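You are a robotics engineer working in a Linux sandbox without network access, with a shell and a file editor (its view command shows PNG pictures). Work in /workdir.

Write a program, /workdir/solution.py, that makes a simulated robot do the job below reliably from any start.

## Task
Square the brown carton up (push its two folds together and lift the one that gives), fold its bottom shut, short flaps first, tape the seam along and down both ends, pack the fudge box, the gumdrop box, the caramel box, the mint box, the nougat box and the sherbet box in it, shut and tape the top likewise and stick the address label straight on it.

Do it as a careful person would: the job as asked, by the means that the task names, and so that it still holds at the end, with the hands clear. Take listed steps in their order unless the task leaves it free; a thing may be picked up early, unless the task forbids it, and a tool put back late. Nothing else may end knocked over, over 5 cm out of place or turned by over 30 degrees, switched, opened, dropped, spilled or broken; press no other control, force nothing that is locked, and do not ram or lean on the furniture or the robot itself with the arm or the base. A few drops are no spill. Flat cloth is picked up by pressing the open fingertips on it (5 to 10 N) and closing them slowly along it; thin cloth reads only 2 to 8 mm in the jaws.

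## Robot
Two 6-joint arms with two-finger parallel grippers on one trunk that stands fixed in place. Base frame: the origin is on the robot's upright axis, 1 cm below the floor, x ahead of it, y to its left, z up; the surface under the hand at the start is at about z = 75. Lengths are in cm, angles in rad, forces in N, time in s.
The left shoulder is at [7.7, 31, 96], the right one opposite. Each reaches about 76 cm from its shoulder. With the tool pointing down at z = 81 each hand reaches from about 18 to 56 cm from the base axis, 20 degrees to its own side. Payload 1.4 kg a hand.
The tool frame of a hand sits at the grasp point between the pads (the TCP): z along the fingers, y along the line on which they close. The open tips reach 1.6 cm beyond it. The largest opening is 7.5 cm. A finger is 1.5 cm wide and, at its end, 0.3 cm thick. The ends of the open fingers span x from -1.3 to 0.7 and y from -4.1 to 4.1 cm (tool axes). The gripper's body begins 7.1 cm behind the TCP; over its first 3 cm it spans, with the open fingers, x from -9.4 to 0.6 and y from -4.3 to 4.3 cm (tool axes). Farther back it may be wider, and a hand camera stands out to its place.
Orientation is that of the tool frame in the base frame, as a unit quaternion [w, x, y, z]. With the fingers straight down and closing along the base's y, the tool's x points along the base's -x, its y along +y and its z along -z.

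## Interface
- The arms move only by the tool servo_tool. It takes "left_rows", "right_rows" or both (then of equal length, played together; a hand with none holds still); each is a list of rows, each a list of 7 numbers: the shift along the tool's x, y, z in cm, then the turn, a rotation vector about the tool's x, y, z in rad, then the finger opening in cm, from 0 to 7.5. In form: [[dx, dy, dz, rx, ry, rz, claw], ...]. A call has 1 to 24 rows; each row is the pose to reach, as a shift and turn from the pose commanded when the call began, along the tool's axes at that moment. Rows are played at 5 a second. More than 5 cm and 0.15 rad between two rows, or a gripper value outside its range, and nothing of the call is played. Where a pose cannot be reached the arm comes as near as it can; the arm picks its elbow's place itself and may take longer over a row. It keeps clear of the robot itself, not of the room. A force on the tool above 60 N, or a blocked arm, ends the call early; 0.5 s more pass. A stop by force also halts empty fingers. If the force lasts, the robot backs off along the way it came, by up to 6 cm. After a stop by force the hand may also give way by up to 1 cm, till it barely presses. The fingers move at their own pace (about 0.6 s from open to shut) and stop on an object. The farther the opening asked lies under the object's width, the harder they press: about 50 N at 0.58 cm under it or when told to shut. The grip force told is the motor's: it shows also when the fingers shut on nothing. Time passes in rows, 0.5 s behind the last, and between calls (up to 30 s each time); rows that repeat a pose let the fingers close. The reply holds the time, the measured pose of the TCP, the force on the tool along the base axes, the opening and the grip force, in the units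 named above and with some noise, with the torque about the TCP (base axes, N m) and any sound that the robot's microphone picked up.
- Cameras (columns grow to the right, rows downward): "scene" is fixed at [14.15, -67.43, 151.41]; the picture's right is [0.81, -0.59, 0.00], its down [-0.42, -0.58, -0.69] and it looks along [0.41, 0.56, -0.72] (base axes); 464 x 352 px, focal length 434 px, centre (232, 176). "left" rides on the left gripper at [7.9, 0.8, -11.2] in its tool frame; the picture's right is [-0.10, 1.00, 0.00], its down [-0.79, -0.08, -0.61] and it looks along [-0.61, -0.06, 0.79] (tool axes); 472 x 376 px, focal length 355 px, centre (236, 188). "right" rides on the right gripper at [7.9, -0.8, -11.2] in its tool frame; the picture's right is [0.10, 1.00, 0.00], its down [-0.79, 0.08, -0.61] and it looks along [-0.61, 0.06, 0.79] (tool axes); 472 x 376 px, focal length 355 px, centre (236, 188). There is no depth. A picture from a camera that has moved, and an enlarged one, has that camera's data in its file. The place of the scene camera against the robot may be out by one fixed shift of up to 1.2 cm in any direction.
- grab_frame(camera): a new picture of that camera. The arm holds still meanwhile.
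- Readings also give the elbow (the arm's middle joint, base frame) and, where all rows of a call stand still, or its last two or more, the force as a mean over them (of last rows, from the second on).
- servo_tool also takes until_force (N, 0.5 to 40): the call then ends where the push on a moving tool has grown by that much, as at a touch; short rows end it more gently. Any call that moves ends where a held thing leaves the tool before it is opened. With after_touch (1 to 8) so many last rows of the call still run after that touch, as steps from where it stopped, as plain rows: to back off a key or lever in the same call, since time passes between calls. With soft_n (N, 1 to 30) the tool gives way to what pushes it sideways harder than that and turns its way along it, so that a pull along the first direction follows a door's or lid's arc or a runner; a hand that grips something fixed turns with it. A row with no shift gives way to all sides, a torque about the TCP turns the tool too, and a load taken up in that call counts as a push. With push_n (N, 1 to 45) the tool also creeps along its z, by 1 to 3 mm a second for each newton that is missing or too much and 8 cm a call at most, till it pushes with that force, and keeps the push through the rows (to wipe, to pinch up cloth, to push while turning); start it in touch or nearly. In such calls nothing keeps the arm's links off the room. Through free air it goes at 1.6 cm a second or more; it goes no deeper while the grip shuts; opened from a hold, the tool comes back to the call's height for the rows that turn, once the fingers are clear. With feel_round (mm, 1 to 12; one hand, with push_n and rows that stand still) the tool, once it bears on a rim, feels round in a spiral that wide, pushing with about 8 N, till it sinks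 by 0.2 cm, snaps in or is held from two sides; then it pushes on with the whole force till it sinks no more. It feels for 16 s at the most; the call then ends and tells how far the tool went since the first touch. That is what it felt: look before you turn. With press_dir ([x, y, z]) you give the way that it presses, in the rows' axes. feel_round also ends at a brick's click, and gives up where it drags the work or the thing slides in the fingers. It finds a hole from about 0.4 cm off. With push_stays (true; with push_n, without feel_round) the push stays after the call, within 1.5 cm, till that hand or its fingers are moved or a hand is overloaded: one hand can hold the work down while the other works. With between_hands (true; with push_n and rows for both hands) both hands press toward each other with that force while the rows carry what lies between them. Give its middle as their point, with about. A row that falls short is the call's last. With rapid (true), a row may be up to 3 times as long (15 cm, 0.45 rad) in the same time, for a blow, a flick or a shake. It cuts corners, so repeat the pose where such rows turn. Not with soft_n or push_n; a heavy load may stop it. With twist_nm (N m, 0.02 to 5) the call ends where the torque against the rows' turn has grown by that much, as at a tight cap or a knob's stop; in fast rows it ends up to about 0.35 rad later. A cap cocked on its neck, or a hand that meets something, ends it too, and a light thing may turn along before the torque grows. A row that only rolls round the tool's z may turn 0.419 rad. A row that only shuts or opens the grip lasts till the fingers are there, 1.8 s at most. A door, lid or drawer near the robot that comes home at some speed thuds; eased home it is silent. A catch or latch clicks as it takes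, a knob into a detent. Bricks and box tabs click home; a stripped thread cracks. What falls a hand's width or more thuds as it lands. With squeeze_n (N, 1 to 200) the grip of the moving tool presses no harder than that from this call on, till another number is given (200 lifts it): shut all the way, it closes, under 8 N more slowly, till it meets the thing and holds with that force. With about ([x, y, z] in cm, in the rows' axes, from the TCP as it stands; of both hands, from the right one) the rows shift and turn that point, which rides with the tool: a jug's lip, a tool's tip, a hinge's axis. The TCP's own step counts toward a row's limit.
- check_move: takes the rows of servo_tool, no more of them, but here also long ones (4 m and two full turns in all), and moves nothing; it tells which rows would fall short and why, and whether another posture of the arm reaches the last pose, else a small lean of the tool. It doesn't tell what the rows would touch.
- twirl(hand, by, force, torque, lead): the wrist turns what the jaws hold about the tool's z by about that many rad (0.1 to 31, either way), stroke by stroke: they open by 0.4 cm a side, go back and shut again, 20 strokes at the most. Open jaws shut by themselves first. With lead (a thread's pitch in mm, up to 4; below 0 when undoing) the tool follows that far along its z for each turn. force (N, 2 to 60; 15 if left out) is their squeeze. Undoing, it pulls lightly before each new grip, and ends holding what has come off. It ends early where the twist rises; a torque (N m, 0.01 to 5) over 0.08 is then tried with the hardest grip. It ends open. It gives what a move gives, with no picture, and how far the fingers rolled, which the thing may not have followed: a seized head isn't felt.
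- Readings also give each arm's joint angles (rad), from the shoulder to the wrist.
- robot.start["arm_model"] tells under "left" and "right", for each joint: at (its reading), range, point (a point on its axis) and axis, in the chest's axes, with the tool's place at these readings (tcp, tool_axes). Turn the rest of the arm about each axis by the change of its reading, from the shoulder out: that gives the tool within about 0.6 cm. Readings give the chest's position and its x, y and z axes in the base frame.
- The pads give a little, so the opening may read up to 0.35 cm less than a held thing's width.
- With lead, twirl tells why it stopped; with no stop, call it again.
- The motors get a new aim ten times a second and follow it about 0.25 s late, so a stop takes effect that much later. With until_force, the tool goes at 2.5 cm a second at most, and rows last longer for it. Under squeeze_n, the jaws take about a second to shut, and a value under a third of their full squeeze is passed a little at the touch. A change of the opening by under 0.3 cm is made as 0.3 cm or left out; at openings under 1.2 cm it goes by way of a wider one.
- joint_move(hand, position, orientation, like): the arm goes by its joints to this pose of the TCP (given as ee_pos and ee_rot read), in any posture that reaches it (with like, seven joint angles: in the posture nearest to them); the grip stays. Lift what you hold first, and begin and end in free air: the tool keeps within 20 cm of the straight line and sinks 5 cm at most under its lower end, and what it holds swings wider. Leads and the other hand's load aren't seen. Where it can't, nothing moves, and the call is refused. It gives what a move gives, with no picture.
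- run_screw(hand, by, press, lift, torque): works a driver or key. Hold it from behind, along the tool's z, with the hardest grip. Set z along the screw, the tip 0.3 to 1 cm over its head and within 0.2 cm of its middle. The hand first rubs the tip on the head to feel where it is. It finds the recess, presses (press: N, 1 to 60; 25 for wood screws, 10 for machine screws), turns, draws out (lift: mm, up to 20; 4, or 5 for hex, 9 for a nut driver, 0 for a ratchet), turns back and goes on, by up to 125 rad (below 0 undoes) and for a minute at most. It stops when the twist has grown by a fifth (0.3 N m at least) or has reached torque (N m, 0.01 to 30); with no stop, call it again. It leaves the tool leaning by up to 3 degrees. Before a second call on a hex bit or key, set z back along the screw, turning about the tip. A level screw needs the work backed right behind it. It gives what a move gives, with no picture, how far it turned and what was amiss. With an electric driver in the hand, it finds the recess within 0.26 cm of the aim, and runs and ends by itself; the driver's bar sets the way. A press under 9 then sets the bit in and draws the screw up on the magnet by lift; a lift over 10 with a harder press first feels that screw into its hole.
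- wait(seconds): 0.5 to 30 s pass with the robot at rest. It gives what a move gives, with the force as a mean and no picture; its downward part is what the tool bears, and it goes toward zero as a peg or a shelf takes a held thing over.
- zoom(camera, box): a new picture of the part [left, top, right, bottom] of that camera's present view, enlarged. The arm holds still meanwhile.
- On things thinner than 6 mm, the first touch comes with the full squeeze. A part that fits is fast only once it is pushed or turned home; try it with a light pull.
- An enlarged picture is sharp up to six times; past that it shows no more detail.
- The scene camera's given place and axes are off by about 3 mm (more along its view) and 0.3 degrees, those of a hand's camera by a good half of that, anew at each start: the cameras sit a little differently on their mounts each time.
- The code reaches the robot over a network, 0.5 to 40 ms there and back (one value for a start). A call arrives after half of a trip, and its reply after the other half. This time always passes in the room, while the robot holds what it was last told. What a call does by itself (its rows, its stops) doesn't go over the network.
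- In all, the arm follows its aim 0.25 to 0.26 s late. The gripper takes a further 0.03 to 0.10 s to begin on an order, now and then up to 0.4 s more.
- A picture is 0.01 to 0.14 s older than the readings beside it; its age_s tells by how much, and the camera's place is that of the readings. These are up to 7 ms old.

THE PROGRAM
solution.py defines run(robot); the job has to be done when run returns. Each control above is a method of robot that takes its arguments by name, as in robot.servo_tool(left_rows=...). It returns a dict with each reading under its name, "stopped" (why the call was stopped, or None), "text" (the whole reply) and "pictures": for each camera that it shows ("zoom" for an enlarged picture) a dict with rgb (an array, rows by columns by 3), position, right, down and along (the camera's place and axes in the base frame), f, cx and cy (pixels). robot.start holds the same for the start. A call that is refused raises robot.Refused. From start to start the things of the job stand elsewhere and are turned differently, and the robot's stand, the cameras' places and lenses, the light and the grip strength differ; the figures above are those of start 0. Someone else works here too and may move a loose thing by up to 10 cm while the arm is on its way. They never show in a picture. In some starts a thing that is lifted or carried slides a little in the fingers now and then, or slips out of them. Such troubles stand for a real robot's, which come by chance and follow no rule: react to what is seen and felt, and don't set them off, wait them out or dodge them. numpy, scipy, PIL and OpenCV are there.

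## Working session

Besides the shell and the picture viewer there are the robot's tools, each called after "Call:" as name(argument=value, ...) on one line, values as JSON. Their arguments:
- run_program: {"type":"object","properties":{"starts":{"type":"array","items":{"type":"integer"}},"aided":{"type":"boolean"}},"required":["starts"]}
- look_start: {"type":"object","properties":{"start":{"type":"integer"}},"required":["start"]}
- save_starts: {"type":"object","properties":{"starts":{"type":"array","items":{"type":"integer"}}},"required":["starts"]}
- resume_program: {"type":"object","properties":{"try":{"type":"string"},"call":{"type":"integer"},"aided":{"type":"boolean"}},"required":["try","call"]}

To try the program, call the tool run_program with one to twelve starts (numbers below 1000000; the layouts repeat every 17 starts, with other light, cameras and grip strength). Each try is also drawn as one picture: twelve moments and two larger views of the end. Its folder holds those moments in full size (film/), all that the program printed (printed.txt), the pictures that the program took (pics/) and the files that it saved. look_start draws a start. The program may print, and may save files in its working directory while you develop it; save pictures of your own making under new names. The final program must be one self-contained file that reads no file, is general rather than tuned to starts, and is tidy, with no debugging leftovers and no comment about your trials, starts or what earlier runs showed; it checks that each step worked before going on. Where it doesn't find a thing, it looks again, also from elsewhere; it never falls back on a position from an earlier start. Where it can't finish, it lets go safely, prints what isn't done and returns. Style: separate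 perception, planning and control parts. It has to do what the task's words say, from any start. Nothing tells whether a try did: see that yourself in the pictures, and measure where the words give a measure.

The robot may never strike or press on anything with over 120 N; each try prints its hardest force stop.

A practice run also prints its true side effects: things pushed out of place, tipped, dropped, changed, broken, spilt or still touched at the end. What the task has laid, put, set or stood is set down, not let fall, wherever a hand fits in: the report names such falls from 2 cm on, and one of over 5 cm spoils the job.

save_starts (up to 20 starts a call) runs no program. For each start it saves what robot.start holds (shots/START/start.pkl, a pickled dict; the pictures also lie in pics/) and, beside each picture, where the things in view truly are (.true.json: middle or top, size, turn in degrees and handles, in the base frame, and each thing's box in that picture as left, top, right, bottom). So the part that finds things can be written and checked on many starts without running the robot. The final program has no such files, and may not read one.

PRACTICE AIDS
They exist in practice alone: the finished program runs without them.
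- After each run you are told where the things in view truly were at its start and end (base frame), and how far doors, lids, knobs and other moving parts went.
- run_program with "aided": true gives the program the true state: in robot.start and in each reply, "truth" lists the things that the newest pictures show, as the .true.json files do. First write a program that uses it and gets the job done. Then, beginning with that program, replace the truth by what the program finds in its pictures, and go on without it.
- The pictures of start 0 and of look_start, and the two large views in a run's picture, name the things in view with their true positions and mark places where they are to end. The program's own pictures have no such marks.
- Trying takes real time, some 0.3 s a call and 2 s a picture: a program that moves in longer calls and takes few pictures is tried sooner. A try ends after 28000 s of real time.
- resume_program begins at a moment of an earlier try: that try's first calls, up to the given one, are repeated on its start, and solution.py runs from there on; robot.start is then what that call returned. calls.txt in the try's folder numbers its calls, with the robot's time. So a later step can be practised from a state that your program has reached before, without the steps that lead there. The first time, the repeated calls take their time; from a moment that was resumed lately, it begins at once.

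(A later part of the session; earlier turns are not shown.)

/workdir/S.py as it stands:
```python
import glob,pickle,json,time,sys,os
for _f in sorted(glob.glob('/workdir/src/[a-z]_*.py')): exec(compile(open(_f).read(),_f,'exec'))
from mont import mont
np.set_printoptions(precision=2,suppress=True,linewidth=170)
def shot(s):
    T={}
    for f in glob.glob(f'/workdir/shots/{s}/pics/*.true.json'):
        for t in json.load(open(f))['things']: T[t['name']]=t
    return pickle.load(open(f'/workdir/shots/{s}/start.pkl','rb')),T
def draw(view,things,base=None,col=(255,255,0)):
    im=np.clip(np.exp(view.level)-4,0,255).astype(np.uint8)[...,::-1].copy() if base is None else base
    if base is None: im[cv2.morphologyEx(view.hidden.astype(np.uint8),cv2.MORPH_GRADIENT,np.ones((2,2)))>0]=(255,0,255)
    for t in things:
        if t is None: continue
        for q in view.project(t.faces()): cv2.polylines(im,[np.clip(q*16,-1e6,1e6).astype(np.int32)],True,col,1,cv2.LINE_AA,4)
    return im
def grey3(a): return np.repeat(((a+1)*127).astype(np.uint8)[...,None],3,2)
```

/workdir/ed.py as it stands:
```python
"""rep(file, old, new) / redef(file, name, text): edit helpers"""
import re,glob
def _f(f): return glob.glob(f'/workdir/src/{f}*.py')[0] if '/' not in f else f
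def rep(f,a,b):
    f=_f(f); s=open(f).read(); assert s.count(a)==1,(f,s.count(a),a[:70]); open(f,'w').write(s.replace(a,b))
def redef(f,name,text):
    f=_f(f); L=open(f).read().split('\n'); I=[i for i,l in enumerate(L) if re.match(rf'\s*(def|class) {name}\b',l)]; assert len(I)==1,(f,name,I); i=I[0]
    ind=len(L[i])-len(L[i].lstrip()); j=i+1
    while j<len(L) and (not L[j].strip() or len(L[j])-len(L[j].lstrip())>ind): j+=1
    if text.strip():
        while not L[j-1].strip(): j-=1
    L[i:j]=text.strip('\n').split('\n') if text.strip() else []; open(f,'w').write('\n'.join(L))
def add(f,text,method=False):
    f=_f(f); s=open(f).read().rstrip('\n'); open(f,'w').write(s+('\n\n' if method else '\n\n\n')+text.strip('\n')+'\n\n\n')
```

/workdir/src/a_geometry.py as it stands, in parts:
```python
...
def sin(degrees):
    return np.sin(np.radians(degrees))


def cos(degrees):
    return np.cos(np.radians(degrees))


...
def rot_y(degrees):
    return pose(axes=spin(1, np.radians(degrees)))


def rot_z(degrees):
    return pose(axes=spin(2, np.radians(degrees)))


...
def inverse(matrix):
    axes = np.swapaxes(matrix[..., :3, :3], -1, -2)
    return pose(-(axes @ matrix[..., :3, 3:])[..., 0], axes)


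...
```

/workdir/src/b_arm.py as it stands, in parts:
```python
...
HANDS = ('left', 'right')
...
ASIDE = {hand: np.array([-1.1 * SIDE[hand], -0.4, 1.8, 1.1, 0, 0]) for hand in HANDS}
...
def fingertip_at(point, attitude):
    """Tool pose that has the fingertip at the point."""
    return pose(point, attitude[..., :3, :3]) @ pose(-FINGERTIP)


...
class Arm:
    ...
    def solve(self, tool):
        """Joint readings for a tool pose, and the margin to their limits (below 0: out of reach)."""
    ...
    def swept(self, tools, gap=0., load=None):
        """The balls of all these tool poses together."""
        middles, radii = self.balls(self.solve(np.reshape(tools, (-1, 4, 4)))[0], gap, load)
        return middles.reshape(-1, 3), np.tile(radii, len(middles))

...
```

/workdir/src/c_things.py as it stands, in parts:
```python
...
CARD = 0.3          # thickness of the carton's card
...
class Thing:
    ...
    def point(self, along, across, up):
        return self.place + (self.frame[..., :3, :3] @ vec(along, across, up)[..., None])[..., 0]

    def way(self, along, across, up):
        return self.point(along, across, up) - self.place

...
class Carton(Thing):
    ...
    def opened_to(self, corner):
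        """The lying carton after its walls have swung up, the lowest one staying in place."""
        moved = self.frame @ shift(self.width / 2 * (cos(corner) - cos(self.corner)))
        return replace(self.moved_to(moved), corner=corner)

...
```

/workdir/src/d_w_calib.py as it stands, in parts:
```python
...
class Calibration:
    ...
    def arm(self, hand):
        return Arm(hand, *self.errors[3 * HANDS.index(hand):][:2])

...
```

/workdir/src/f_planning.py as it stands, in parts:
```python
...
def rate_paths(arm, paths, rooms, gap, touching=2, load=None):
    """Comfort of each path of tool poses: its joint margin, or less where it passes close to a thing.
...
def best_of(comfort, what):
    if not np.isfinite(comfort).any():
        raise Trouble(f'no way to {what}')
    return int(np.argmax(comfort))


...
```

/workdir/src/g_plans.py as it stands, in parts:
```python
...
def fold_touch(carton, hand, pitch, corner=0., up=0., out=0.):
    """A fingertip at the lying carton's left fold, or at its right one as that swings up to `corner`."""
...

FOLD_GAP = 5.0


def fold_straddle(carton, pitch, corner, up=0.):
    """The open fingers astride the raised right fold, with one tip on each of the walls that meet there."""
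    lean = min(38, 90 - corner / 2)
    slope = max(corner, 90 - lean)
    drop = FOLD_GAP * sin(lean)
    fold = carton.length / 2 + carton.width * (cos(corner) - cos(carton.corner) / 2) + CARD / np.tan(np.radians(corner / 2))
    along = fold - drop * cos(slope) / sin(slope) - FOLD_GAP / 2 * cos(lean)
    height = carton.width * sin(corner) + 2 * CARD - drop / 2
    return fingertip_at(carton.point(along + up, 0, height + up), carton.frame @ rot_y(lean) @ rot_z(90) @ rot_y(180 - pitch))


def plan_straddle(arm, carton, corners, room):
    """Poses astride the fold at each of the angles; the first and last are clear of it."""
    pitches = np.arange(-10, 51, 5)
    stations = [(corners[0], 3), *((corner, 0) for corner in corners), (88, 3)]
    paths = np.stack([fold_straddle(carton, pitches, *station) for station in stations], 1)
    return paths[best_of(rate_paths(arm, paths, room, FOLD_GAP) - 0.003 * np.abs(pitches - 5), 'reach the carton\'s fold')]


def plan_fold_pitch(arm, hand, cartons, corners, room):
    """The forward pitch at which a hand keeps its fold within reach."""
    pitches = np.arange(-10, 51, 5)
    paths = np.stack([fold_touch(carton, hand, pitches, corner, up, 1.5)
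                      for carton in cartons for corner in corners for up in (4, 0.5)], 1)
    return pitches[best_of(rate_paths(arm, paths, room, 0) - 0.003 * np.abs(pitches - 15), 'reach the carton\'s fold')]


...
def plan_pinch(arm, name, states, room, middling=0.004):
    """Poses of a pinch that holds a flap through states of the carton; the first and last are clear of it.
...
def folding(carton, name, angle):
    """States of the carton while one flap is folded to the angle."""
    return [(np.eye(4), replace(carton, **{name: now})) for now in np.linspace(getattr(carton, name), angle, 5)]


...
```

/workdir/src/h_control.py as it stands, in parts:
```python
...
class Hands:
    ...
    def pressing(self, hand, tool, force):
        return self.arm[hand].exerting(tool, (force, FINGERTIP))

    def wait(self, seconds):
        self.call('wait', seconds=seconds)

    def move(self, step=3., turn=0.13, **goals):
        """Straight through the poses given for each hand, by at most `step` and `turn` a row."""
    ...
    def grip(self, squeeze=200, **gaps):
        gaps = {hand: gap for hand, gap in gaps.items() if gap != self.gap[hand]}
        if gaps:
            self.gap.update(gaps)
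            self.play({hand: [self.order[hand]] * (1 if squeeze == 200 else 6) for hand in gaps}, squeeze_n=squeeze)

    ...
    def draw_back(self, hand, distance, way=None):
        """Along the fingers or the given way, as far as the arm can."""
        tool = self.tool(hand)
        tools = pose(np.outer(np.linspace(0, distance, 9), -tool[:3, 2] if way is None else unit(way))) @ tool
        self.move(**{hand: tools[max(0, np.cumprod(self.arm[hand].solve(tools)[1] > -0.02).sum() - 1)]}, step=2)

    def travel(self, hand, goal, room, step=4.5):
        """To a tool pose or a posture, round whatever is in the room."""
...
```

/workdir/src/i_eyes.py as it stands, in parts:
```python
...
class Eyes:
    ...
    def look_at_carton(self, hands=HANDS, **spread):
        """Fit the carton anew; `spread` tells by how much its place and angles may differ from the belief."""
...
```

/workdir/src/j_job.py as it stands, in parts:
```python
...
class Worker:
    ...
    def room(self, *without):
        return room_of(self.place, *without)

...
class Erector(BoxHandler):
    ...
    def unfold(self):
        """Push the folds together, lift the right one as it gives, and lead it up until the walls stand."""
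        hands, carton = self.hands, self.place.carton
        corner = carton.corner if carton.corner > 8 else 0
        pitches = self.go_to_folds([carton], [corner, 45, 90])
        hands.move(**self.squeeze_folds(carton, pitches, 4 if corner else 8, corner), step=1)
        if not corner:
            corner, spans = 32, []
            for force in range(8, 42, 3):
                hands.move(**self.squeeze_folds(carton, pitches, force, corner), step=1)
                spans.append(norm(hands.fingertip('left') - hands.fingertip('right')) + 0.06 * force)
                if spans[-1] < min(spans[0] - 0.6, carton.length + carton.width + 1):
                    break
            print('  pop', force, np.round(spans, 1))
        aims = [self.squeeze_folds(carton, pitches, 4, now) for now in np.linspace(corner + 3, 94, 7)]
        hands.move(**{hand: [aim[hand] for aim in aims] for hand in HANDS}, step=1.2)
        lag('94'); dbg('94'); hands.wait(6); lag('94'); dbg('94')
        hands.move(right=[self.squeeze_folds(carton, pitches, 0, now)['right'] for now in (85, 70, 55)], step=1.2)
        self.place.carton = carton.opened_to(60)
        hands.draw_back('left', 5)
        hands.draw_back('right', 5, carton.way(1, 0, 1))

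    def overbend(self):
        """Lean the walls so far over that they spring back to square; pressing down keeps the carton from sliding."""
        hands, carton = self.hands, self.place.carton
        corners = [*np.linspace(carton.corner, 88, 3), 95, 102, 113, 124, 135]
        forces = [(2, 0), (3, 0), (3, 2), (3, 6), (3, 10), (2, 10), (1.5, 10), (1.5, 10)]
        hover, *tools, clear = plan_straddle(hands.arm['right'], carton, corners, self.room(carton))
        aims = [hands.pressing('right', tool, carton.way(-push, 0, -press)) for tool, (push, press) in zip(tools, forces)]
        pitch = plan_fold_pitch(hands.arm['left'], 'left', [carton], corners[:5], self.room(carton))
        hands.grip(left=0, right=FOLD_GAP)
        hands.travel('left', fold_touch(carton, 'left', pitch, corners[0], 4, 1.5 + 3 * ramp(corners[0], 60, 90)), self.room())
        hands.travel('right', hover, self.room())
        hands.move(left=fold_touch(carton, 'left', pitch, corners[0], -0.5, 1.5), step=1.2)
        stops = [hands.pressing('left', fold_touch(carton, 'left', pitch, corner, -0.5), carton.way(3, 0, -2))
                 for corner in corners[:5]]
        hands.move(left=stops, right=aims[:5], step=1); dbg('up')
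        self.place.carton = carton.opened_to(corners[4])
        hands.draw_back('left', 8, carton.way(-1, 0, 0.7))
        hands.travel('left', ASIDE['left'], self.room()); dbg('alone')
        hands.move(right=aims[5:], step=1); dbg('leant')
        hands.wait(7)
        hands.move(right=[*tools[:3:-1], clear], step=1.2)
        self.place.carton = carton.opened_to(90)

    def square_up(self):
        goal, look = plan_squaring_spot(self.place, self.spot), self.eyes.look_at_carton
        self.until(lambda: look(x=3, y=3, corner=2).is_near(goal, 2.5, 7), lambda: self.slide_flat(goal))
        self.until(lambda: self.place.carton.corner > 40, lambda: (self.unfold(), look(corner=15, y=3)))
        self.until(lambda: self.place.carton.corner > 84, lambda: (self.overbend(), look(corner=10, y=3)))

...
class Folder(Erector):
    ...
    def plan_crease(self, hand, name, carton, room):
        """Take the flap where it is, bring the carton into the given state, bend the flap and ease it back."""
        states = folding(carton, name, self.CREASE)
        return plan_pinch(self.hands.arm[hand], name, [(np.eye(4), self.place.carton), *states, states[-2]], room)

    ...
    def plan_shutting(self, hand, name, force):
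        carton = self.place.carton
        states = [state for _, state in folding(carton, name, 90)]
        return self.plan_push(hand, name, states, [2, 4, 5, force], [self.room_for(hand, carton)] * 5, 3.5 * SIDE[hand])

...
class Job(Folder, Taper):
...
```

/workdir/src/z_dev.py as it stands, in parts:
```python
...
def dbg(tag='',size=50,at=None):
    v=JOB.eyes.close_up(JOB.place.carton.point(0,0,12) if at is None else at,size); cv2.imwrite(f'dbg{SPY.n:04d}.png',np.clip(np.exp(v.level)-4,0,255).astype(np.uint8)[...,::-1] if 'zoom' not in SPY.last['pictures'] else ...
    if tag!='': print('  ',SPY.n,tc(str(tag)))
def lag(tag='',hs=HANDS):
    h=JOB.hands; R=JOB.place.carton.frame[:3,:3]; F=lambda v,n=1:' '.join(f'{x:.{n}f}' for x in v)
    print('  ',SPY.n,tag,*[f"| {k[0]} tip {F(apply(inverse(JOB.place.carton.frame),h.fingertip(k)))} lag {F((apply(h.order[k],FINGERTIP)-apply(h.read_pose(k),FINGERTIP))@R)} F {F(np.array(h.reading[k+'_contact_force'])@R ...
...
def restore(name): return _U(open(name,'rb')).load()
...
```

Call:
resume_program(try="053_start13", call=137, aided=true)

```text
start 13: the program ran to its end; ended at 326 s after 52 calls; force stops 0; side effects: parcel right is still touched; parcel back is still touched; parcel left is still touched; picture: runs/058_start13/film.png
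truly, at the start (base frame, cm): brown carton middle [40.6, -4.5, 73.3], turned -95.0 degrees; fudge box middle [58.2, 24.9, 74.7], turned 73.0 degrees; brown carton inside top [36.2, -4.1, 81.9], turned -95.0 degrees; gumdrop box middle [30.4, 27.7, 74.4], turned 48.0 degrees; caramel box middle [35.7, 16.3, 74.6], turned -63.0 degrees; mint box middle [46.1, 28.1, 74.2], turned 93.0 degrees; nougat box middle [65.1, 12.2, 74.4], turned 136.0 degrees; sherbet box middle [58.8, -7.6, 74.5], turned -169.0 degrees; address label middle [55.5, -41.4, 80.6], turned -95.0 degrees; brown carton left bottom flap middle [32.0, -0.2, 74.0], turned to 0.0 degrees (shut 90.0, open 0.0); brown carton left wall middle [40.9, -1.0, 74.0], turned to 2.0 degrees (shut 90.0, open 0.0); brown carton front bottom flap middle [31.3, -3.7, 73.3], turned to 0.0 degrees (shut 90.0, open 0.0); brown carton back bottom flap middle [29.8, -20.6, 74.2], turned to 0.0 degrees (shut 90.0, open 0.0); brown carton left top flap middle [49.9, -1.7, 74.0], turned to 0.0 degrees (shut 90.0, open 0.0); brown carton right bottom flap middle [29.9, -24.1, 73.6], turned to -0.0 degrees (shut 90.0, open 0.0); brown carton back wall middle [39.2, -21.4, 74.2], turned to 178.0 degrees (shut 90.0, open 0.0)
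truly, at the end (base frame, cm): brown carton middle [39.7, 3.0, 73.3], turned -87.0 degrees; brown carton inside top [35.3, 2.7, 82.0], turned -87.0 degrees; caramel box middle [39.7, 41.6, 74.6], turned -45.0 degrees; nougat box middle [65.1, 12.2, 74.4], turned 136.0 degrees; sherbet box middle [49.9, 39.7, 74.5], turned -127.0 degrees; address label middle [55.5, -41.4, 80.6], turned -95.0 degrees; brown carton left wall middle [39.1, 13.9, 82.0], turned to 81.5 degrees (shut 90.0, open 0.0); brown carton right wall middle [40.5, -10.4, 81.8], turned to 81.5 degrees (shut 90.0, open 0.0); brown carton back wall middle [39.9, 0.4, 90.5], turned to 98.5 degrees (shut 90.0, open 0.0); brown carton left bottom flap middle [30.1, 13.4, 82.0], turned to 0.0 degrees (shut 90.0, open 0.0); brown carton right bottom flap middle [31.5, -11.0, 81.8], turned to -0.1 degrees (shut 90.0, open 0.0); brown carton left top flap middle [48.1, 14.4, 82.0], turned to 0.0 degrees (shut 90.0, open 0.0); brown carton right top flap middle [49.4, -9.9, 81.8], turned to -0.1 degrees (shut 90.0, open 0.0); brown carton back bottom flap middle [30.5, -0.1, 90.5], turned to 0.0 degrees (shut 90.0, open 0.0); brown carton back top flap middle [49.2, 0.9, 90.5], turned to -0.0 degrees (shut 90.0, open 0.0); brown carton front bottom flap middle [30.3, 2.5, 73.4], turned to 0.8 degrees (shut 90.0, open 0.0)
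truly, parts that move: brown carton left bottom flap turns from 90 (shut) to 0 (open) degrees: 0 at the start, 0 to 0 on the way, 0 at the end; brown carton left wall turns from 90 (shut) to 0 (open) degrees: 2 at the start, 2 to 106.7 on the way, 81.5 at the end; brown carton front bottom flap turns from 90 (shut) to 0 (open) degrees: 0 at the start, 0 to 0.8 on the way, 0.8 at the end; brown carton back bottom flap turns from 90 (shut) to 0 (open) degrees: 0 at the start, 0 to 0 on the way, 0 at the end; brown carton left top flap turns from 90 (shut) to 0 (open) degrees: 0 at the start, 0 to 0 on the way, 0 at the end; brown carton right bottom flap turns from 90 (shut) to 0 (open) degrees: -0 at the start, -0.1 to -0 on the way, -0.1 at the end; brown carton back wall turns from 90 (shut) to 0 (open) degrees: 178 at the start, 73.3 to 178 on the way, 98.5 at the end; brown carton front top flap turns from 90 (shut) to 0 (open) degrees: 0 at the start, 0 to 0.9 on the way, 0.9 at the end
  142 see(40.1,-12.8,-95) c2  | T(40.1,-12.9,-95) t90 c2 
  153 see(41.2,-6.7,-85) c2  | T(41.2,-6.7,-85) t90 c2 
#3 slide @153 2s
  pop 20 [41.6 41.6 41.7 41.7 40.6]
   164 94 | l tip -20.5 -0.3 -0.1 lag 0.5 -0.2 -0.3 F -6 1 6 | r tip 2.1 -0.9 13.3 lag -1.4 1.0 0.0 F 3 -3 1
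   165 94 T(40.1,3.7,-86) t90 c107 
   166 94 | l tip -20.5 -0.3 -0.1 lag 0.5 -0.2 -0.3 F -5 -1 4 | r tip 2.0 -0.9 13.3 lag -1.4 1.0 0.0 F 4 -1 1
   167 94 T(40.1,3.7,-86) t90 c107 
  175 see(40.7,-4.2,-86) c47  | T(40.7,-4.4,-86) t90 c48 
#4 unfold @175 1s
   179 0 | l tip -19.5 0.2 0.1 lag -0.1 -0.2 -0.6 F -1 -0 2 | r tip 17.1 -0.3 14.7 lag 0.1 0.3 -0.1 F -0 0 1
   180 47 [14.16 -0.   11.62] | l tip -19.4 0.1 -0.1 lag 2.1 -0.5 -0.4 F -13 -4 13 | r tip 13.9 -0.1 12.2 lag -0.5 -0.1 -0.2 F 3 -1 3
   181 . T(40.6,-2.9,-86) t90 c46 
   182 68 [ 9.98  0.   14.86] | l tip -19.4 0.1 -0.1 lag 2.1 -0.5 -0.4 F -11 -2 13 | r tip 9.8 -0.6 14.0 lag -0.9 0.4 1.4 F 4 1 -0
   183 . T(40.3,-1.2,-86) t90 c60 
   184 88 [ 5.1  -0.   16.14] | l tip -19.5 0.1 -0.1 lag 2.0 -0.6 -0.4 F -10 -2 12 | r tip 6.9 -0.8 15.5 lag -2.6 0.4 0.5 F 11 -0 5
   185 . T(40.2,0.3,-86) t89 c70 
   186 95 [ 3.35  0.   16.08] | l tip -19.5 0.1 -0.1 lag 1.9 -0.6 -0.5 F -14 -2 12 | r tip 5.8 -0.8 15.4 lag -2.4 0.0 -1.1 F 14 -2 8
   187 . T(40.1,0.9,-87) t89 c75 
   188 102 [ 1.64 -0.   15.77] | l tip -19.6 0.1 -0.1 lag 1.9 -0.7 -0.5 F -13 -3 11 | r tip 4.3 -0.9 15.4 lag -1.7 -0.4 -3.1 F 14 -1 18
   189 . T(40.0,1.8,-87) t90 c82 
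#5 ob @189 0s
```

```bash
cd /workdir && export PYTHONPATH=$PYTHONPATH:. OMP_NUM_THREADS=1 OPENBLAS_NUM_THREADS=1
cat > tmp/e1.py <<'EOF'
from ed import *
rep('g_','''FOLD_GAP = 5.0
''','''def straddling_gap(corner):
    """Past the upright, the fingers open with the fold, so that their pads do not lock it."""
    return 6.6 * sin(max(corner, 104) / 2)
''')
redef('g_','fold_straddle','''def fold_straddle(carton, pitch, corner, up, out=0.):
    """The open fingers astride the raised right fold, with one tip at each of the walls that meet there."""
    lean, gap = min(38, 90 - corner / 2), straddling_gap(corner)
    slope, drop = max(corner, 90 - lean), gap * sin(lean)
    fold = carton.length / 2 + carton.width * (cos(corner) - cos(carton.corner) / 2) + CARD
    along = fold - max(drop - up, 0) * cos(slope) / sin(slope) - gap / 2 * cos(lean)
    height = carton.width * sin(corner) + 2 * CARD - drop / 2
    return fingertip_at(carton.point(along + out, 0, height + up), carton.frame @ rot_y(lean) @ rot_z(90) @ rot_y(180 - pitch))
''')
redef('g_','plan_straddle','''def plan_straddle(arm, carton, stations, room):
    pitches = np.arange(-10, 51, 5)
    paths = np.stack([fold_straddle(carton, pitches, *station) for station in stations], 1)
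    return paths[best_of(rate_paths(arm, paths, room, 6) - 0.003 * np.abs(pitches - 5), 'reach the carton\\'s fold')]
''')
redef('j_','overbend','''    def overbend(self):
        """Lean the walls so far over that they spring back to square.

        The left hand keeps the carton from sliding until the right one can do so by pressing down on it.
        """
        hands, carton = self.hands, self.place.carton
        rising, leaning = np.linspace(carton.corner, 104, 4), (104, 114, 124, 136)
        stations = [(carton.corner, 3, 3), *((corner, 1.3) for corner in rising), *((corner, 0) for corner in leaning), (88, 3, 3)]
        hover, *tools, clear = plan_straddle(hands.arm['right'], carton, stations, self.room(carton))
        pitch = plan_fold_pitch(hands.arm['left'], 'left', [carton], [104], self.room(carton))
        hands.grip(left=0, right=straddling_gap(carton.corner))
        hands.travel('left', fold_touch(carton, 'left', pitch, 104, 3, 2.5), self.room())
        hands.move(left=[fold_touch(carton, 'left', pitch, 104, up, 0.3) for up in (1, -0.7)], step=1.2)
        hands.travel('right', hover, self.room())
        hands.move(right=[hands.pressing('right', tool, carton.way(-3, 0, -press))
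                          for tool, press in zip(tools, (0, 0, 0, 0, 10))], step=1); dbg('up'); lag()
        self.place.carton = carton.opened_to(104)
        hands.draw_back('left', 8, carton.way(-1, 0, 0.7))
        hands.travel('left', ASIDE['left'], self.room()); dbg('alone')
        for tool, corner in zip(tools[5:], leaning[1:]):
            hands.gap['right'] = straddling_gap(corner)
            hands.move(right=hands.pressing('right', tool, carton.way(-1.5, 0, -10)), step=1)
        dbg('leant'); lag()
        hands.wait(7)
        hands.move(right=[*tools[:4:-1], clear], step=1.2)
        self.place.carton = carton.opened_to(90)
''')
rep('j_',"lag('94'); dbg('94'); hands.wait(6); lag('94'); dbg('94')","hands.wait(4)")
rep('j_',"self.place.carton.corner > 40","self.place.carton.corner > 28")
rep('j_',"self.place.carton = carton.opened_to(60)","self.place.carton = carton.opened_to(50)")
EOF
python3 tmp/e1.py; cat > tmp/x1.py <<'EOF'
_st=Job.steps
Job.steps=lambda s:_st(s)[:3]+[('slide',0),('unfold',0),('ob',lambda:(s.overbend(),s.eyes.look_at_carton(corner=10,y=3)))]+_st(s)[4:]
EOF
./build && timeout 500 python3 dry.py 13 15; ./build tmp/x1.py; echo '{"until":9}' > dev.json
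```

```text
13 (42,-6,-40) 7s 
15 (41,-6,-41) 7s 
```

Call:
resume_program(try="058_start13", call=175, aided=true)

```text
start 13: the program ran to its end; ended at 558 s after 122 calls; force stops 0; side effects: none; picture: runs/059_start13/film.png
truly, at the start (base frame, cm): brown carton middle [40.6, -4.5, 73.3], turned -95.0 degrees; fudge box middle [58.2, 24.9, 74.7], turned 73.0 degrees; brown carton inside top [36.2, -4.1, 81.9], turned -95.0 degrees; gumdrop box middle [30.4, 27.7, 74.4], turned 48.0 degrees; caramel box middle [35.7, 16.3, 74.6], turned -63.0 degrees; mint box middle [46.1, 28.1, 74.2], turned 93.0 degrees; nougat box middle [65.1, 12.2, 74.4], turned 136.0 degrees; sherbet box middle [58.8, -7.6, 74.5], turned -169.0 degrees; address label middle [55.5, -41.4, 80.6], turned -95.0 degrees; brown carton left bottom flap middle [32.0, -0.2, 74.0], turned to 0.0 degrees (shut 90.0, open 0.0); brown carton left wall middle [40.9, -1.0, 74.0], turned to 2.0 degrees (shut 90.0, open 0.0); brown carton front bottom flap middle [31.3, -3.7, 73.3], turned to 0.0 degrees (shut 90.0, open 0.0); brown carton back bottom flap middle [29.8, -20.6, 74.2], turned to 0.0 degrees (shut 90.0, open 0.0); brown carton left top flap middle [49.9, -1.7, 74.0], turned to 0.0 degrees (shut 90.0, open 0.0); brown carton right bottom flap middle [29.9, -24.1, 73.6], turned to -0.0 degrees (shut 90.0, open 0.0); brown carton back wall middle [39.2, -21.4, 74.2], turned to 178.0 degrees (shut 90.0, open 0.0)
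truly, at the end (base frame, cm): brown carton middle [23.7, -7.8, 86.7], turned -88.0 degrees; fudge box middle [58.2, 24.9, 74.7], turned 73.0 degrees; brown carton inside top [32.4, -7.6, 91.2], turned -88.0 degrees; gumdrop box middle [30.4, 27.7, 74.4], turned 48.0 degrees; caramel box middle [39.7, 41.6, 74.6], turned -45.0 degrees; mint box middle [46.1, 28.1, 74.2], turned 93.0 degrees; nougat box middle [65.1, 12.2, 74.4], turned 136.0 degrees; sherbet box middle [49.9, 39.7, 74.5], turned -127.0 degrees; address label middle [55.5, -41.4, 80.6], turned -95.0 degrees; brown carton front bottom flap middle [25.2, -7.8, 95.8], turned to 21.0 degrees (shut 90.0, open 0.0); brown carton left bottom flap middle [32.2, 0.4, 91.5], turned to 89.5 degrees (shut 90.0, open 0.0); brown carton back bottom flap middle [39.3, -7.2, 95.7], turned to 24.2 degrees (shut 90.0, open 0.0); brown carton right bottom flap middle [32.5, -15.3, 91.4], turned to 90.8 degrees (shut 90.0, open 0.0); brown carton left wall middle [32.0, 4.7, 86.7], turned to 90.7 degrees (shut 90.0, open 0.0); brown carton right wall middle [32.7, -19.7, 86.7], turned to 90.7 degrees (shut 90.0, open 0.0); brown carton back wall middle [41.0, -7.1, 86.7], turned to 89.3 degrees (shut 90.0, open 0.0)
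truly, parts that move: brown carton left bottom flap turns from 90 (shut) to 0 (open) degrees: 0 at the start, -0.7 to 150.2 on the way, 89.5 at the end; brown carton left wall turns from 90 (shut) to 0 (open) degrees: 2 at the start, 2 to 106.7 on the way, 90.7 at the end; brown carton front bottom flap turns from 90 (shut) to 0 (open) degrees: 0 at the start, -3.6 to 45.2 on the way, 21 at the end; brown carton back bottom flap turns from 90 (shut) to 0 (open) degrees: 0 at the start, -22.8 to 47.4 on the way, 24.2 at the end; brown carton left top flap turns from 90 (shut) to 0 (open) degrees: 0 at the start, 0 to 0.1 on the way, 0.1 at the end; brown carton right bottom flap turns from 90 (shut) to 0 (open) degrees: -0 at the start, -0.1 to 152.3 on the way, 90.8 at the end; brown carton back wall turns from 90 (shut) to 0 (open) degrees: 178 at the start, 45 to 178 on the way, 89.3 at the end; brown carton right wall turns from 90 (shut) to 0 (open) degrees: 2 at the start, 2 to 135 on the way, 90.7 at the end
   182 up T(39.8,4.0,-87) t90 c106 
   182  | l tip -18.5 -0.3 -0.1 lag 0.0 0.3 -0.6 F -1 -2 2 | r tip 0.6 -1.1 15.2 lag 1.6 -0.3 -3.0 F 0 -0 8
   185 alone T(39.8,4.0,-87) t90 c105 
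   189 leant T(39.4,7.5,-87) t90 c135 
   189  | l tip -52.4 -18.0 33.7 lag 0.0 -0.2 0.6 F 1 1 -2 | r tip 2.3 -1.2 11.2 lag 0.9 -0.4 -3.4 F 5 -0 11
  196 see(39.7,2.0,-87) c93  | T(39.8,2.0,-87) t90 c93 
#5 ob @196 1s
  214 see(40.6,-6.0,-41) c81 F-3 | T(40.6,-6.3,-41) t0 c82 bb-5
#6 stand it up @214 1s
  233 see(39.8,-5.6,-41) c78 R27 F-3 | T(39.7,-5.8,-42) t0 c79 bb-5 rb27
  247 see(38.8,-6.6,-48) c84 R27 F-3 L26 | T(38.7,-6.6,-48) t0 c84 bb-5 lb24 rb27
#7 crease the sho @247 2s
  258 see(39.2,-6.2,-48) c84 R97 F-3 L92 | T(38.9,-6.6,-49) t0 c88 bb-9 lb90 rb91
#8 fold the short @258 2s
  272 see(39.1,-6.4,-47) c84 R97 F23 L92 | T(39.2,-6.5,-48) t0 c88 bb24 lb90 rb91
  297 see(34.7,-7.5,-59) c84 N43 R97 F78 L92 | T(32.6,-7.4,-88) t0 c91 bb24 fb21 lb90 rb91
#9 fold the long  @297 3s
```

```bash
cd /workdir && sed -n 270,298p runs/059_start13/calls.txt | tr '\n' ';'; ls runs/059_start13/film; cat src/d_vision.py
```

```text
270 498.8 s servo_tool;271 498.8 s grab_frame;272 498.8 s zoom;273 503.1 s servo_tool;274 506.4 s servo_tool;275 509.2 s servo_tool;276 510.4 s servo_tool;277 511.3 s servo_tool;278 515.3 s servo_tool;279 519.9 s servo_tool;280 524.3 s servo_tool;281 527.9 s wait;282 529.2 s servo_tool;283 530.1 s servo_tool;284 531.8 s servo_tool;285 533.2 s servo_tool;286 536.7 s servo_tool;287 540.8 s servo_tool;288 547.4 s wait;289 548.5 s servo_tool;290 550.1 s servo_tool;291 551.2 s servo_tool;292 552.4 s servo_tool;293 553.7 s servo_tool;294 553.8 s grab_frame;295 557.7 s servo_tool;296 557.8 s grab_frame;297 557.8 s zoom;00_247s.png
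01_263s.png
02_291s.png
03_308s.png
04_326s.png
05_364s.png
06_384s.png
07_430s.png
08_455s.png
09_481s.png
10_533s.png
11_558s.png
# =============================================================================================
# Perception: fitting models to pictures
# =============================================================================================

CARTON_TINT = np.array([0.20, -0.33])


def ramp(value, low, high):
    return np.clip((value - low) / (high - low), 0, 1)


class View:
    """A picture, its camera's pose, and where the robot may be in the way.

    A tint is (log red/green, log blue/green): shading hardly changes it.
    """

    def __init__(self, picture, frame):
        self.frame, self.focal = frame, picture['f']
        self.centre = np.array([picture['cx'], picture['cy']]) - 0.5
        self.level = np.log(cv2.GaussianBlur(picture['rgb'].astype(np.float32), (0, 0), 0.8) + 4)
        self.light = self.level.max(-1)
        self.tint = self.level[..., ::2] - self.level[..., 1:2]
        self.size = np.array(self.light.shape[::-1])
        self.hidden = np.zeros(self.light.shape, bool)
        self.grey, self.brown, self.table_light = np.zeros(2), CARTON_TINT, np.median(self.light)

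    def rays(self, pixels):
        """Unit directions in the camera's frame."""
        slope = (pixels - self.centre) / self.focal
        return unit(vec(slope[..., 0], slope[..., 1], 1))

    def pixels(self, seen):
        """Pixels of points given in the camera's frame."""
        return seen[..., :2] / np.maximum(seen[..., 2:], 0.1) * self.focal + self.centre

    def project(self, points):
        return self.pixels(apply(inverse(self.frame), points))

    def on_level(self, pixels, height):
        rays = self.rays(pixels) @ self.frame[:3, :3].T
        return place_of(self.frame) + rays * (height - self.frame[2, 3]) / np.minimum(rays[..., 2:], -1e-3)

    def shows(self, pixels):
        return ((pixels >= 0) & (pixels <= self.size - 1)).all(-1)

    def sample(self, image, pixels):
        index = np.clip(np.rint(pixels), 0, self.size - 1).astype(int)
        return image[index[..., 1], index[..., 0]]

    def lattice(self, step=1):
        return np.dstack(np.meshgrid(np.arange(0, self.size[0], step), np.arange(0, self.size[1], step)))

    def hide(self, middles, radii):
        mask = self.hidden.astype(np.uint8)
        for seen, radius in zip(apply(inverse(self.frame), middles), radii):
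            if seen[2] > 2 * radius:
                size = self.focal * radius * norm(seen) / seen[2] ** 2
                cv2.circle(mask, np.rint(self.pixels(seen)).astype(int).tolist(), int(size), 1, -1)
        self.hidden = mask > 0


def beyond_outline(faces, rays):
    """By what angle each ray misses the outline of the faces (negative within it), in a camera's frame."""
    sides = unit(np.cross(faces, np.roll(faces, -1, -2)))
    sides *= -np.sign((sides * faces.mean(-2, keepdims=True)).sum(-1, keepdims=True))
    misses = sides.astype(np.float32).reshape(-1, 3) @ rays.astype(np.float32).T
    return misses.reshape(*sides.shape[:-1], -1).max(-2).min(-2)


def covered(faces, points):
    """Which points lie behind one of the rectangular faces, in a camera's frame."""
    origin = faces[..., 0, :]
    first, second = faces[..., 1, :] - origin, faces[..., 3, :] - origin
    axes = np.stack([np.cross(first, second), first / norm(first)[..., None] ** 2,
                     second / norm(second)[..., None] ** 2]).astype(np.float32)
    offsets = (axes * origin).sum(-1, keepdims=True).astype(np.float32)
    along = axes @ np.swapaxes(points, -1, -2).astype(np.float32)
    part = offsets[0] / (along[0] + 1e-9)
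    within = (np.abs(part * along[1:] - offsets[1:] - 0.5) < 0.5).all(0)
    return (within & (part > 0) & (part < 1 - 0.6 / norm(points)[..., None, :])).any(-2)


class Sighting:
    """What one view says about one thing.

    `likeness` gives for each pixel how much it looks like the thing: from -1, over 0 where the
    picture cannot tell, to 1.
    """

    def __init__(self, view, likeness):
        self.view = view
        self.likeness = np.where(view.hidden, np.maximum(likeness, 0), likeness).astype(np.float32)

    def attend(self, points, slack):
        """Prepare to score guesses that lie within `slack` of the points."""
        view = self.view
        self.density = view.focal / norm(points.mean(0) - place_of(view.frame))
        pixels = view.project(points)
        low = np.clip(pixels.min(0) - slack * self.density, 0, view.size - 1)
        high = np.clip(pixels.max(0) + slack * self.density, low + 1, view.size)
        step = max(1., np.sqrt(np.prod(high - low) / 1500))
        spots = np.stack(grid(np.arange(low[0], high[0], step), np.arange(low[1], high[1], step)), -1)
        spots += np.random.default_rng(0).uniform(-0.5, 0.5, spots.shape) * step
        self.rays = view.rays(spots)
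        self.gains = view.sample(cv2.GaussianBlur(self.likeness, (0, 0), step / 4), spots) * (step / self.density) ** 2
        slopes = [cv2.Sobel(view.level, cv2.CV_32F, *order, scale=1 / 8) for order in ((1, 0), (0, 1))]
        reach = max(1, int(0.2 * self.density))
        self.edges = np.stack([cv2.GaussianBlur(
            cv2.dilate(ramp(np.abs(slopes[0] * np.float32(cos(angle)) + slopes[1] * np.float32(sin(angle))).max(-1),
                            0.015, 0.06) * ~view.hidden, np.ones((2 * reach + 1,) * 2)), (0, 0), reach)
            for angle in range(0, 180, 30)]) - 0.3 * ~view.hidden

    def score(self, faces):
        """For each guess: the area of likeness that it covers, and the length of edges that it explains."""
        seen = apply(inverse(self.view.frame), faces)
        area = (beyond_outline(seen, self.rays) < 0) @ self.gains
        starts = seen.reshape(len(seen), -1, 1, 3)
        runs = np.roll(seen, -1, -2).reshape(starts.shape) - starts
        points = starts + runs * np.linspace(0.1, 0.9, 5)[:, None]
        pixels = self.view.pixels(points)
        ways = pixels[:, :, 3:4] - pixels[:, :, 2:3]
        bins = np.rint(np.arctan2(ways[..., 0], -ways[..., 1]) * 6 / np.pi).astype(int) % 6
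        index = np.clip(np.rint(pixels), 0, self.view.size - 1).astype(int)
        shown = self.view.shows(pixels) & ~covered(seen, points.reshape(len(seen), -1, 3)).reshape(pixels.shape[:-1])
        length = (self.edges[bins, index[..., 1], index[..., 0]] * shown * norm(ways)).sum((1, 2)) / self.density
        return area + 0.3 * length

    def contour(self, near=None, most=250):
        """Rays along the border of what looks like the thing, where nothing hides it."""
        inside = (self.likeness > 0).astype(np.uint8)
        inside = cv2.morphologyEx(inside, cv2.MORPH_OPEN, np.ones((3, 3)))
        border = (inside > cv2.erode(inside, np.ones((3, 3)))) & (cv2.erode(self.likeness, np.ones((5, 5))) < -0.4)
        pixels = np.argwhere(border & ~self.view.hidden)[:, ::-1]
        smooth = cv2.GaussianBlur(self.likeness, (0, 0), 1.)
        slope = np.stack([self.view.sample(cv2.Sobel(smooth, cv2.CV_32F, *order, scale=1 / 8), pixels)
                          for order in ((1, 0), (0, 1))], -1)
        depth = np.clip(self.view.sample(smooth, pixels) / (norm(slope) + 1e-6), -2, 2)
        rays = self.view.rays(pixels - depth[:, None] * unit(slope))
        if near is not None:
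            faces, slack = near
            seen = apply(inverse(self.view.frame), faces)
            rays = rays[np.abs(beyond_outline(seen, rays)) * norm(seen).mean() < slack]
        return rays[::len(rays) // most + 1]


def varied(thing, names, values):
    return replace(thing, **dict(zip(names, np.moveaxis(values, -1, 0))))


def search(thing, spread, sightings, rounds=12, crowd=120):
    """Vary the fields named in `spread` until the thing fits the sightings; gives it and its score."""
    names, sigma = list(spread), np.array(list(spread.values()), float)
    start = np.array([getattr(thing, name) for name in names], float)
    for sighting in sightings:
        sighting.attend(thing.faces().reshape(-1, 3), 3 + 2 * spread.get('x', 0))

    def scores(guesses):
        faces = varied(thing, names, guesses).faces()
        return sum(sighting.score(faces) for sighting in sightings) - 0.1 * norm((guesses - start) / sigma) ** 2

    dice = np.random.default_rng(0)
    guesses = np.vstack([start, start + sigma * dice.normal(size=(3 * crowd, len(names)))])
    values = scores(guesses)
    for reach in np.geomspace(0.7, 0.06, rounds):
        best = np.argsort(-values)[:crowd // 8]
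        steps = dice.standard_t(2, size=(crowd, len(names))) * (dice.random((crowd, len(names))) < 0.5)
        first, second, third = guesses[dice.choice(best, (3, crowd))]
        fresh = first + 0.5 * (second - third) * dice.random((crowd, 1)) + 0.6 * reach * sigma * steps
        fresh = np.clip(fresh, start - 3 * sigma, start + 3 * sigma)
        guesses, values = np.vstack([guesses[best], fresh]), np.r_[values[best], scores(fresh)]
    return varied(thing, names, guesses[values.argmax()]), values.max()


def refine(thing, spread, sightings):
    """Lay the outline of a nearly placed thing onto its contours."""
    names, sigma = list(spread), np.array(list(spread.values()), float)
    start = np.array([getattr(thing, name) for name in names], float)
    contours = [(inverse(sighting.view.frame), sighting.contour((thing.faces(), 1.))) for sighting in sightings]

    def misses(steps):
        faces = varied(thing, names, start + sigma * steps).faces()
        seen = [apply(camera, faces) for camera, _ in contours]
        return np.concatenate([beyond_outline(faces, rays) * norm(faces).mean() / 0.15
                               for faces, (_, rays) in zip(seen, contours)])

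    return varied(thing, names, start + sigma * robust_fit(misses, len(names)))


def robust_fit(misses, count, scales=(2, 1, 1, 1)):
    """Gauss-Newton steps for values of unit spread; misses far beyond the present scale count little."""
    values = np.zeros(count)
    for scale in scales:
        miss = misses(values)
        slopes = np.stack([misses(values + 0.01 * step) - miss for step in np.eye(count)], -1) / 0.01
        weighted = slopes.T * 0.2 / (scale ** 2 + miss ** 2)
        values = values - np.linalg.solve(weighted @ slopes + np.eye(count), weighted @ miss + values)
    return values


def agreement(thing, sighting):
    """The share of the thing's visible outline that looks like it, and the share of it that is visible."""
    view, corners = sighting.view, thing.faces().reshape(-1, 3)
    pixels = np.clip(view.project(corners), -view.size, 2 * view.size)
    spots = np.stack(grid(*np.linspace(pixels.min(0), pixels.max(0), 40).T), -1)
    spots = spots[beyond_outline(apply(inverse(view.frame), thing.faces()), view.rays(spots)) < 0]
    likeness = view.sample(sighting.likeness, spots) * view.shows(spots)
    return (likeness > 0).sum() / max(1, (likeness != 0).sum()), (likeness != 0).sum() / max(1, len(spots))
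```

View /workdir/runs/059_start13/film.png

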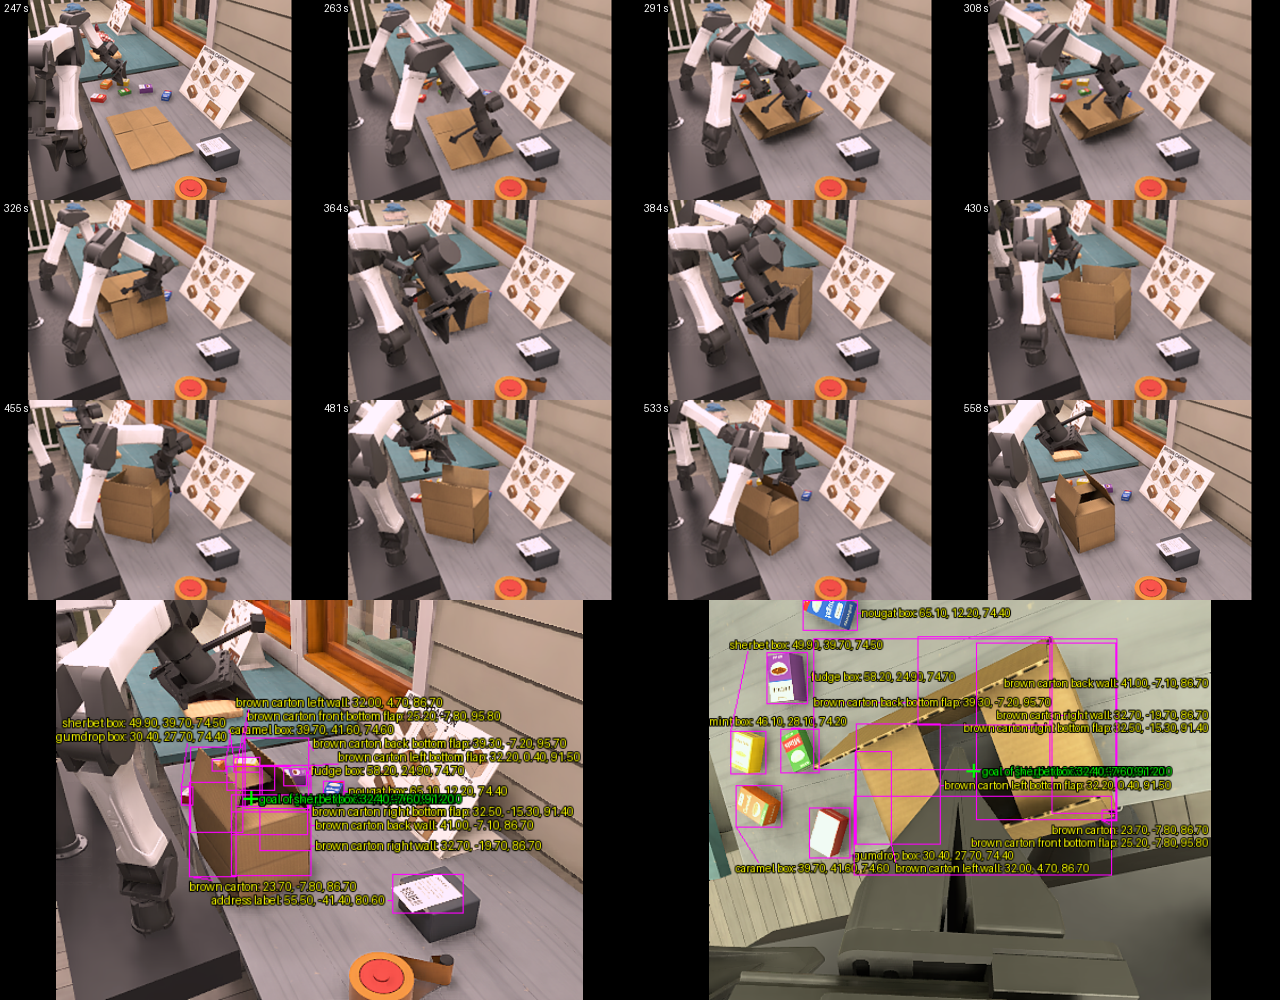

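```bash
cd /workdir && export PYTHONPATH=$PYTHONPATH:. OMP_NUM_THREADS=1 OPENBLAS_NUM_THREADS=1
./build; cat > tmp/k1.py <<'EOF'
from tmp.g2 import *
J=restore('runs/059_start13/mark8.pkl')[0]
c=replace(J.place.carton,F=24); J.place.carton=c
tools,far=J.plan_shutting('right','F',14)
room=replace(J.room(c),balls=J.hands.arm['right'].swept(tools))
T=J.plan_crease('left','N',replace(c,F=90),room)
for t in [T[1],*tools]: L=inverse(c.frame)@t; print(L[:3,3],L[:3,2],L[:3,0])
for spot in (J.spot,J.packing_spot):
  for name,other in (('F',dict(N=0)),('N',dict(F=44)),('N',dict(F=0)),('F',dict(N=44))):
    o=[]
    for h in HANDS:
      best=None
      for a in (50,60,70,76,82):
        c=replace(spot,L=90,R=90,**other); st=folding(c,name,a)
        try: T=plan_pinch(ARMS[h],name,[*st,st[-3]],J.room(J.place.carton)); L=inverse(c.frame)@T[1]; best=(a,L[0,3].round(1),L[:3,2],ARMS[h].solve(T)[1].min().round(2))
        except Trouble: break
      o.append(best)
    print(name,other,*o)
EOF
python3 tmp/k1.py
```

```text
[-5.68 -8.65 25.04] [ 0.83 -0.   -0.56] [-0.56  0.   -0.83]
[ 4.2   7.79 26.59] [ 0.07  0.45 -0.89] [-0.26 -0.85 -0.45]
[ 4.17  3.86 25.36] [ 0.13  0.3  -0.95] [-0.08 -0.95 -0.31]
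[ 4.18  2.66 24.06] [ 0.1   0.22 -0.97] [-0.17 -0.96 -0.24]
[ 4.33  1.8  22.41] [ 0.03  0.2  -0.98] [-0.06 -0.98 -0.2 ]
[ 4.39  1.48 20.57] [-0.02  0.17 -0.99] [-0.11 -0.98 -0.16]
F {'N': 0} (76, np.float64(-9.6), array([ 0.9 , -0.  , -0.44]), np.float64(0.36)) None
N {'F': 44} (76, np.float64(-9.6), array([ 0.95, -0.  , -0.31]), np.float64(0.13)) None
N {'F': 0} (76, np.float64(-9.6), array([ 0.9 ,  0.  , -0.44]), np.float64(0.25)) None
F {'N': 44} (76, np.float64(-9.6), array([ 0.95, -0.  , -0.31]), np.float64(0.2)) None
F {'N': 0} (60, np.float64(-9.6), array([ 0.9 , -0.  , -0.44]), np.float64(0.17)) None
N {'F': 44} (50, np.float64(-0.0), array([ 0.14, -0.  , -0.99]), np.float64(0.14)) None
N {'F': 0} (60, np.float64(-0.0), array([ 0.95, -0.  , -0.31]), np.float64(0.04)) None
F {'N': 44} (50, np.float64(0.0), array([ 0.14, -0.  , -0.99]), np.float64(0.21)) None
```

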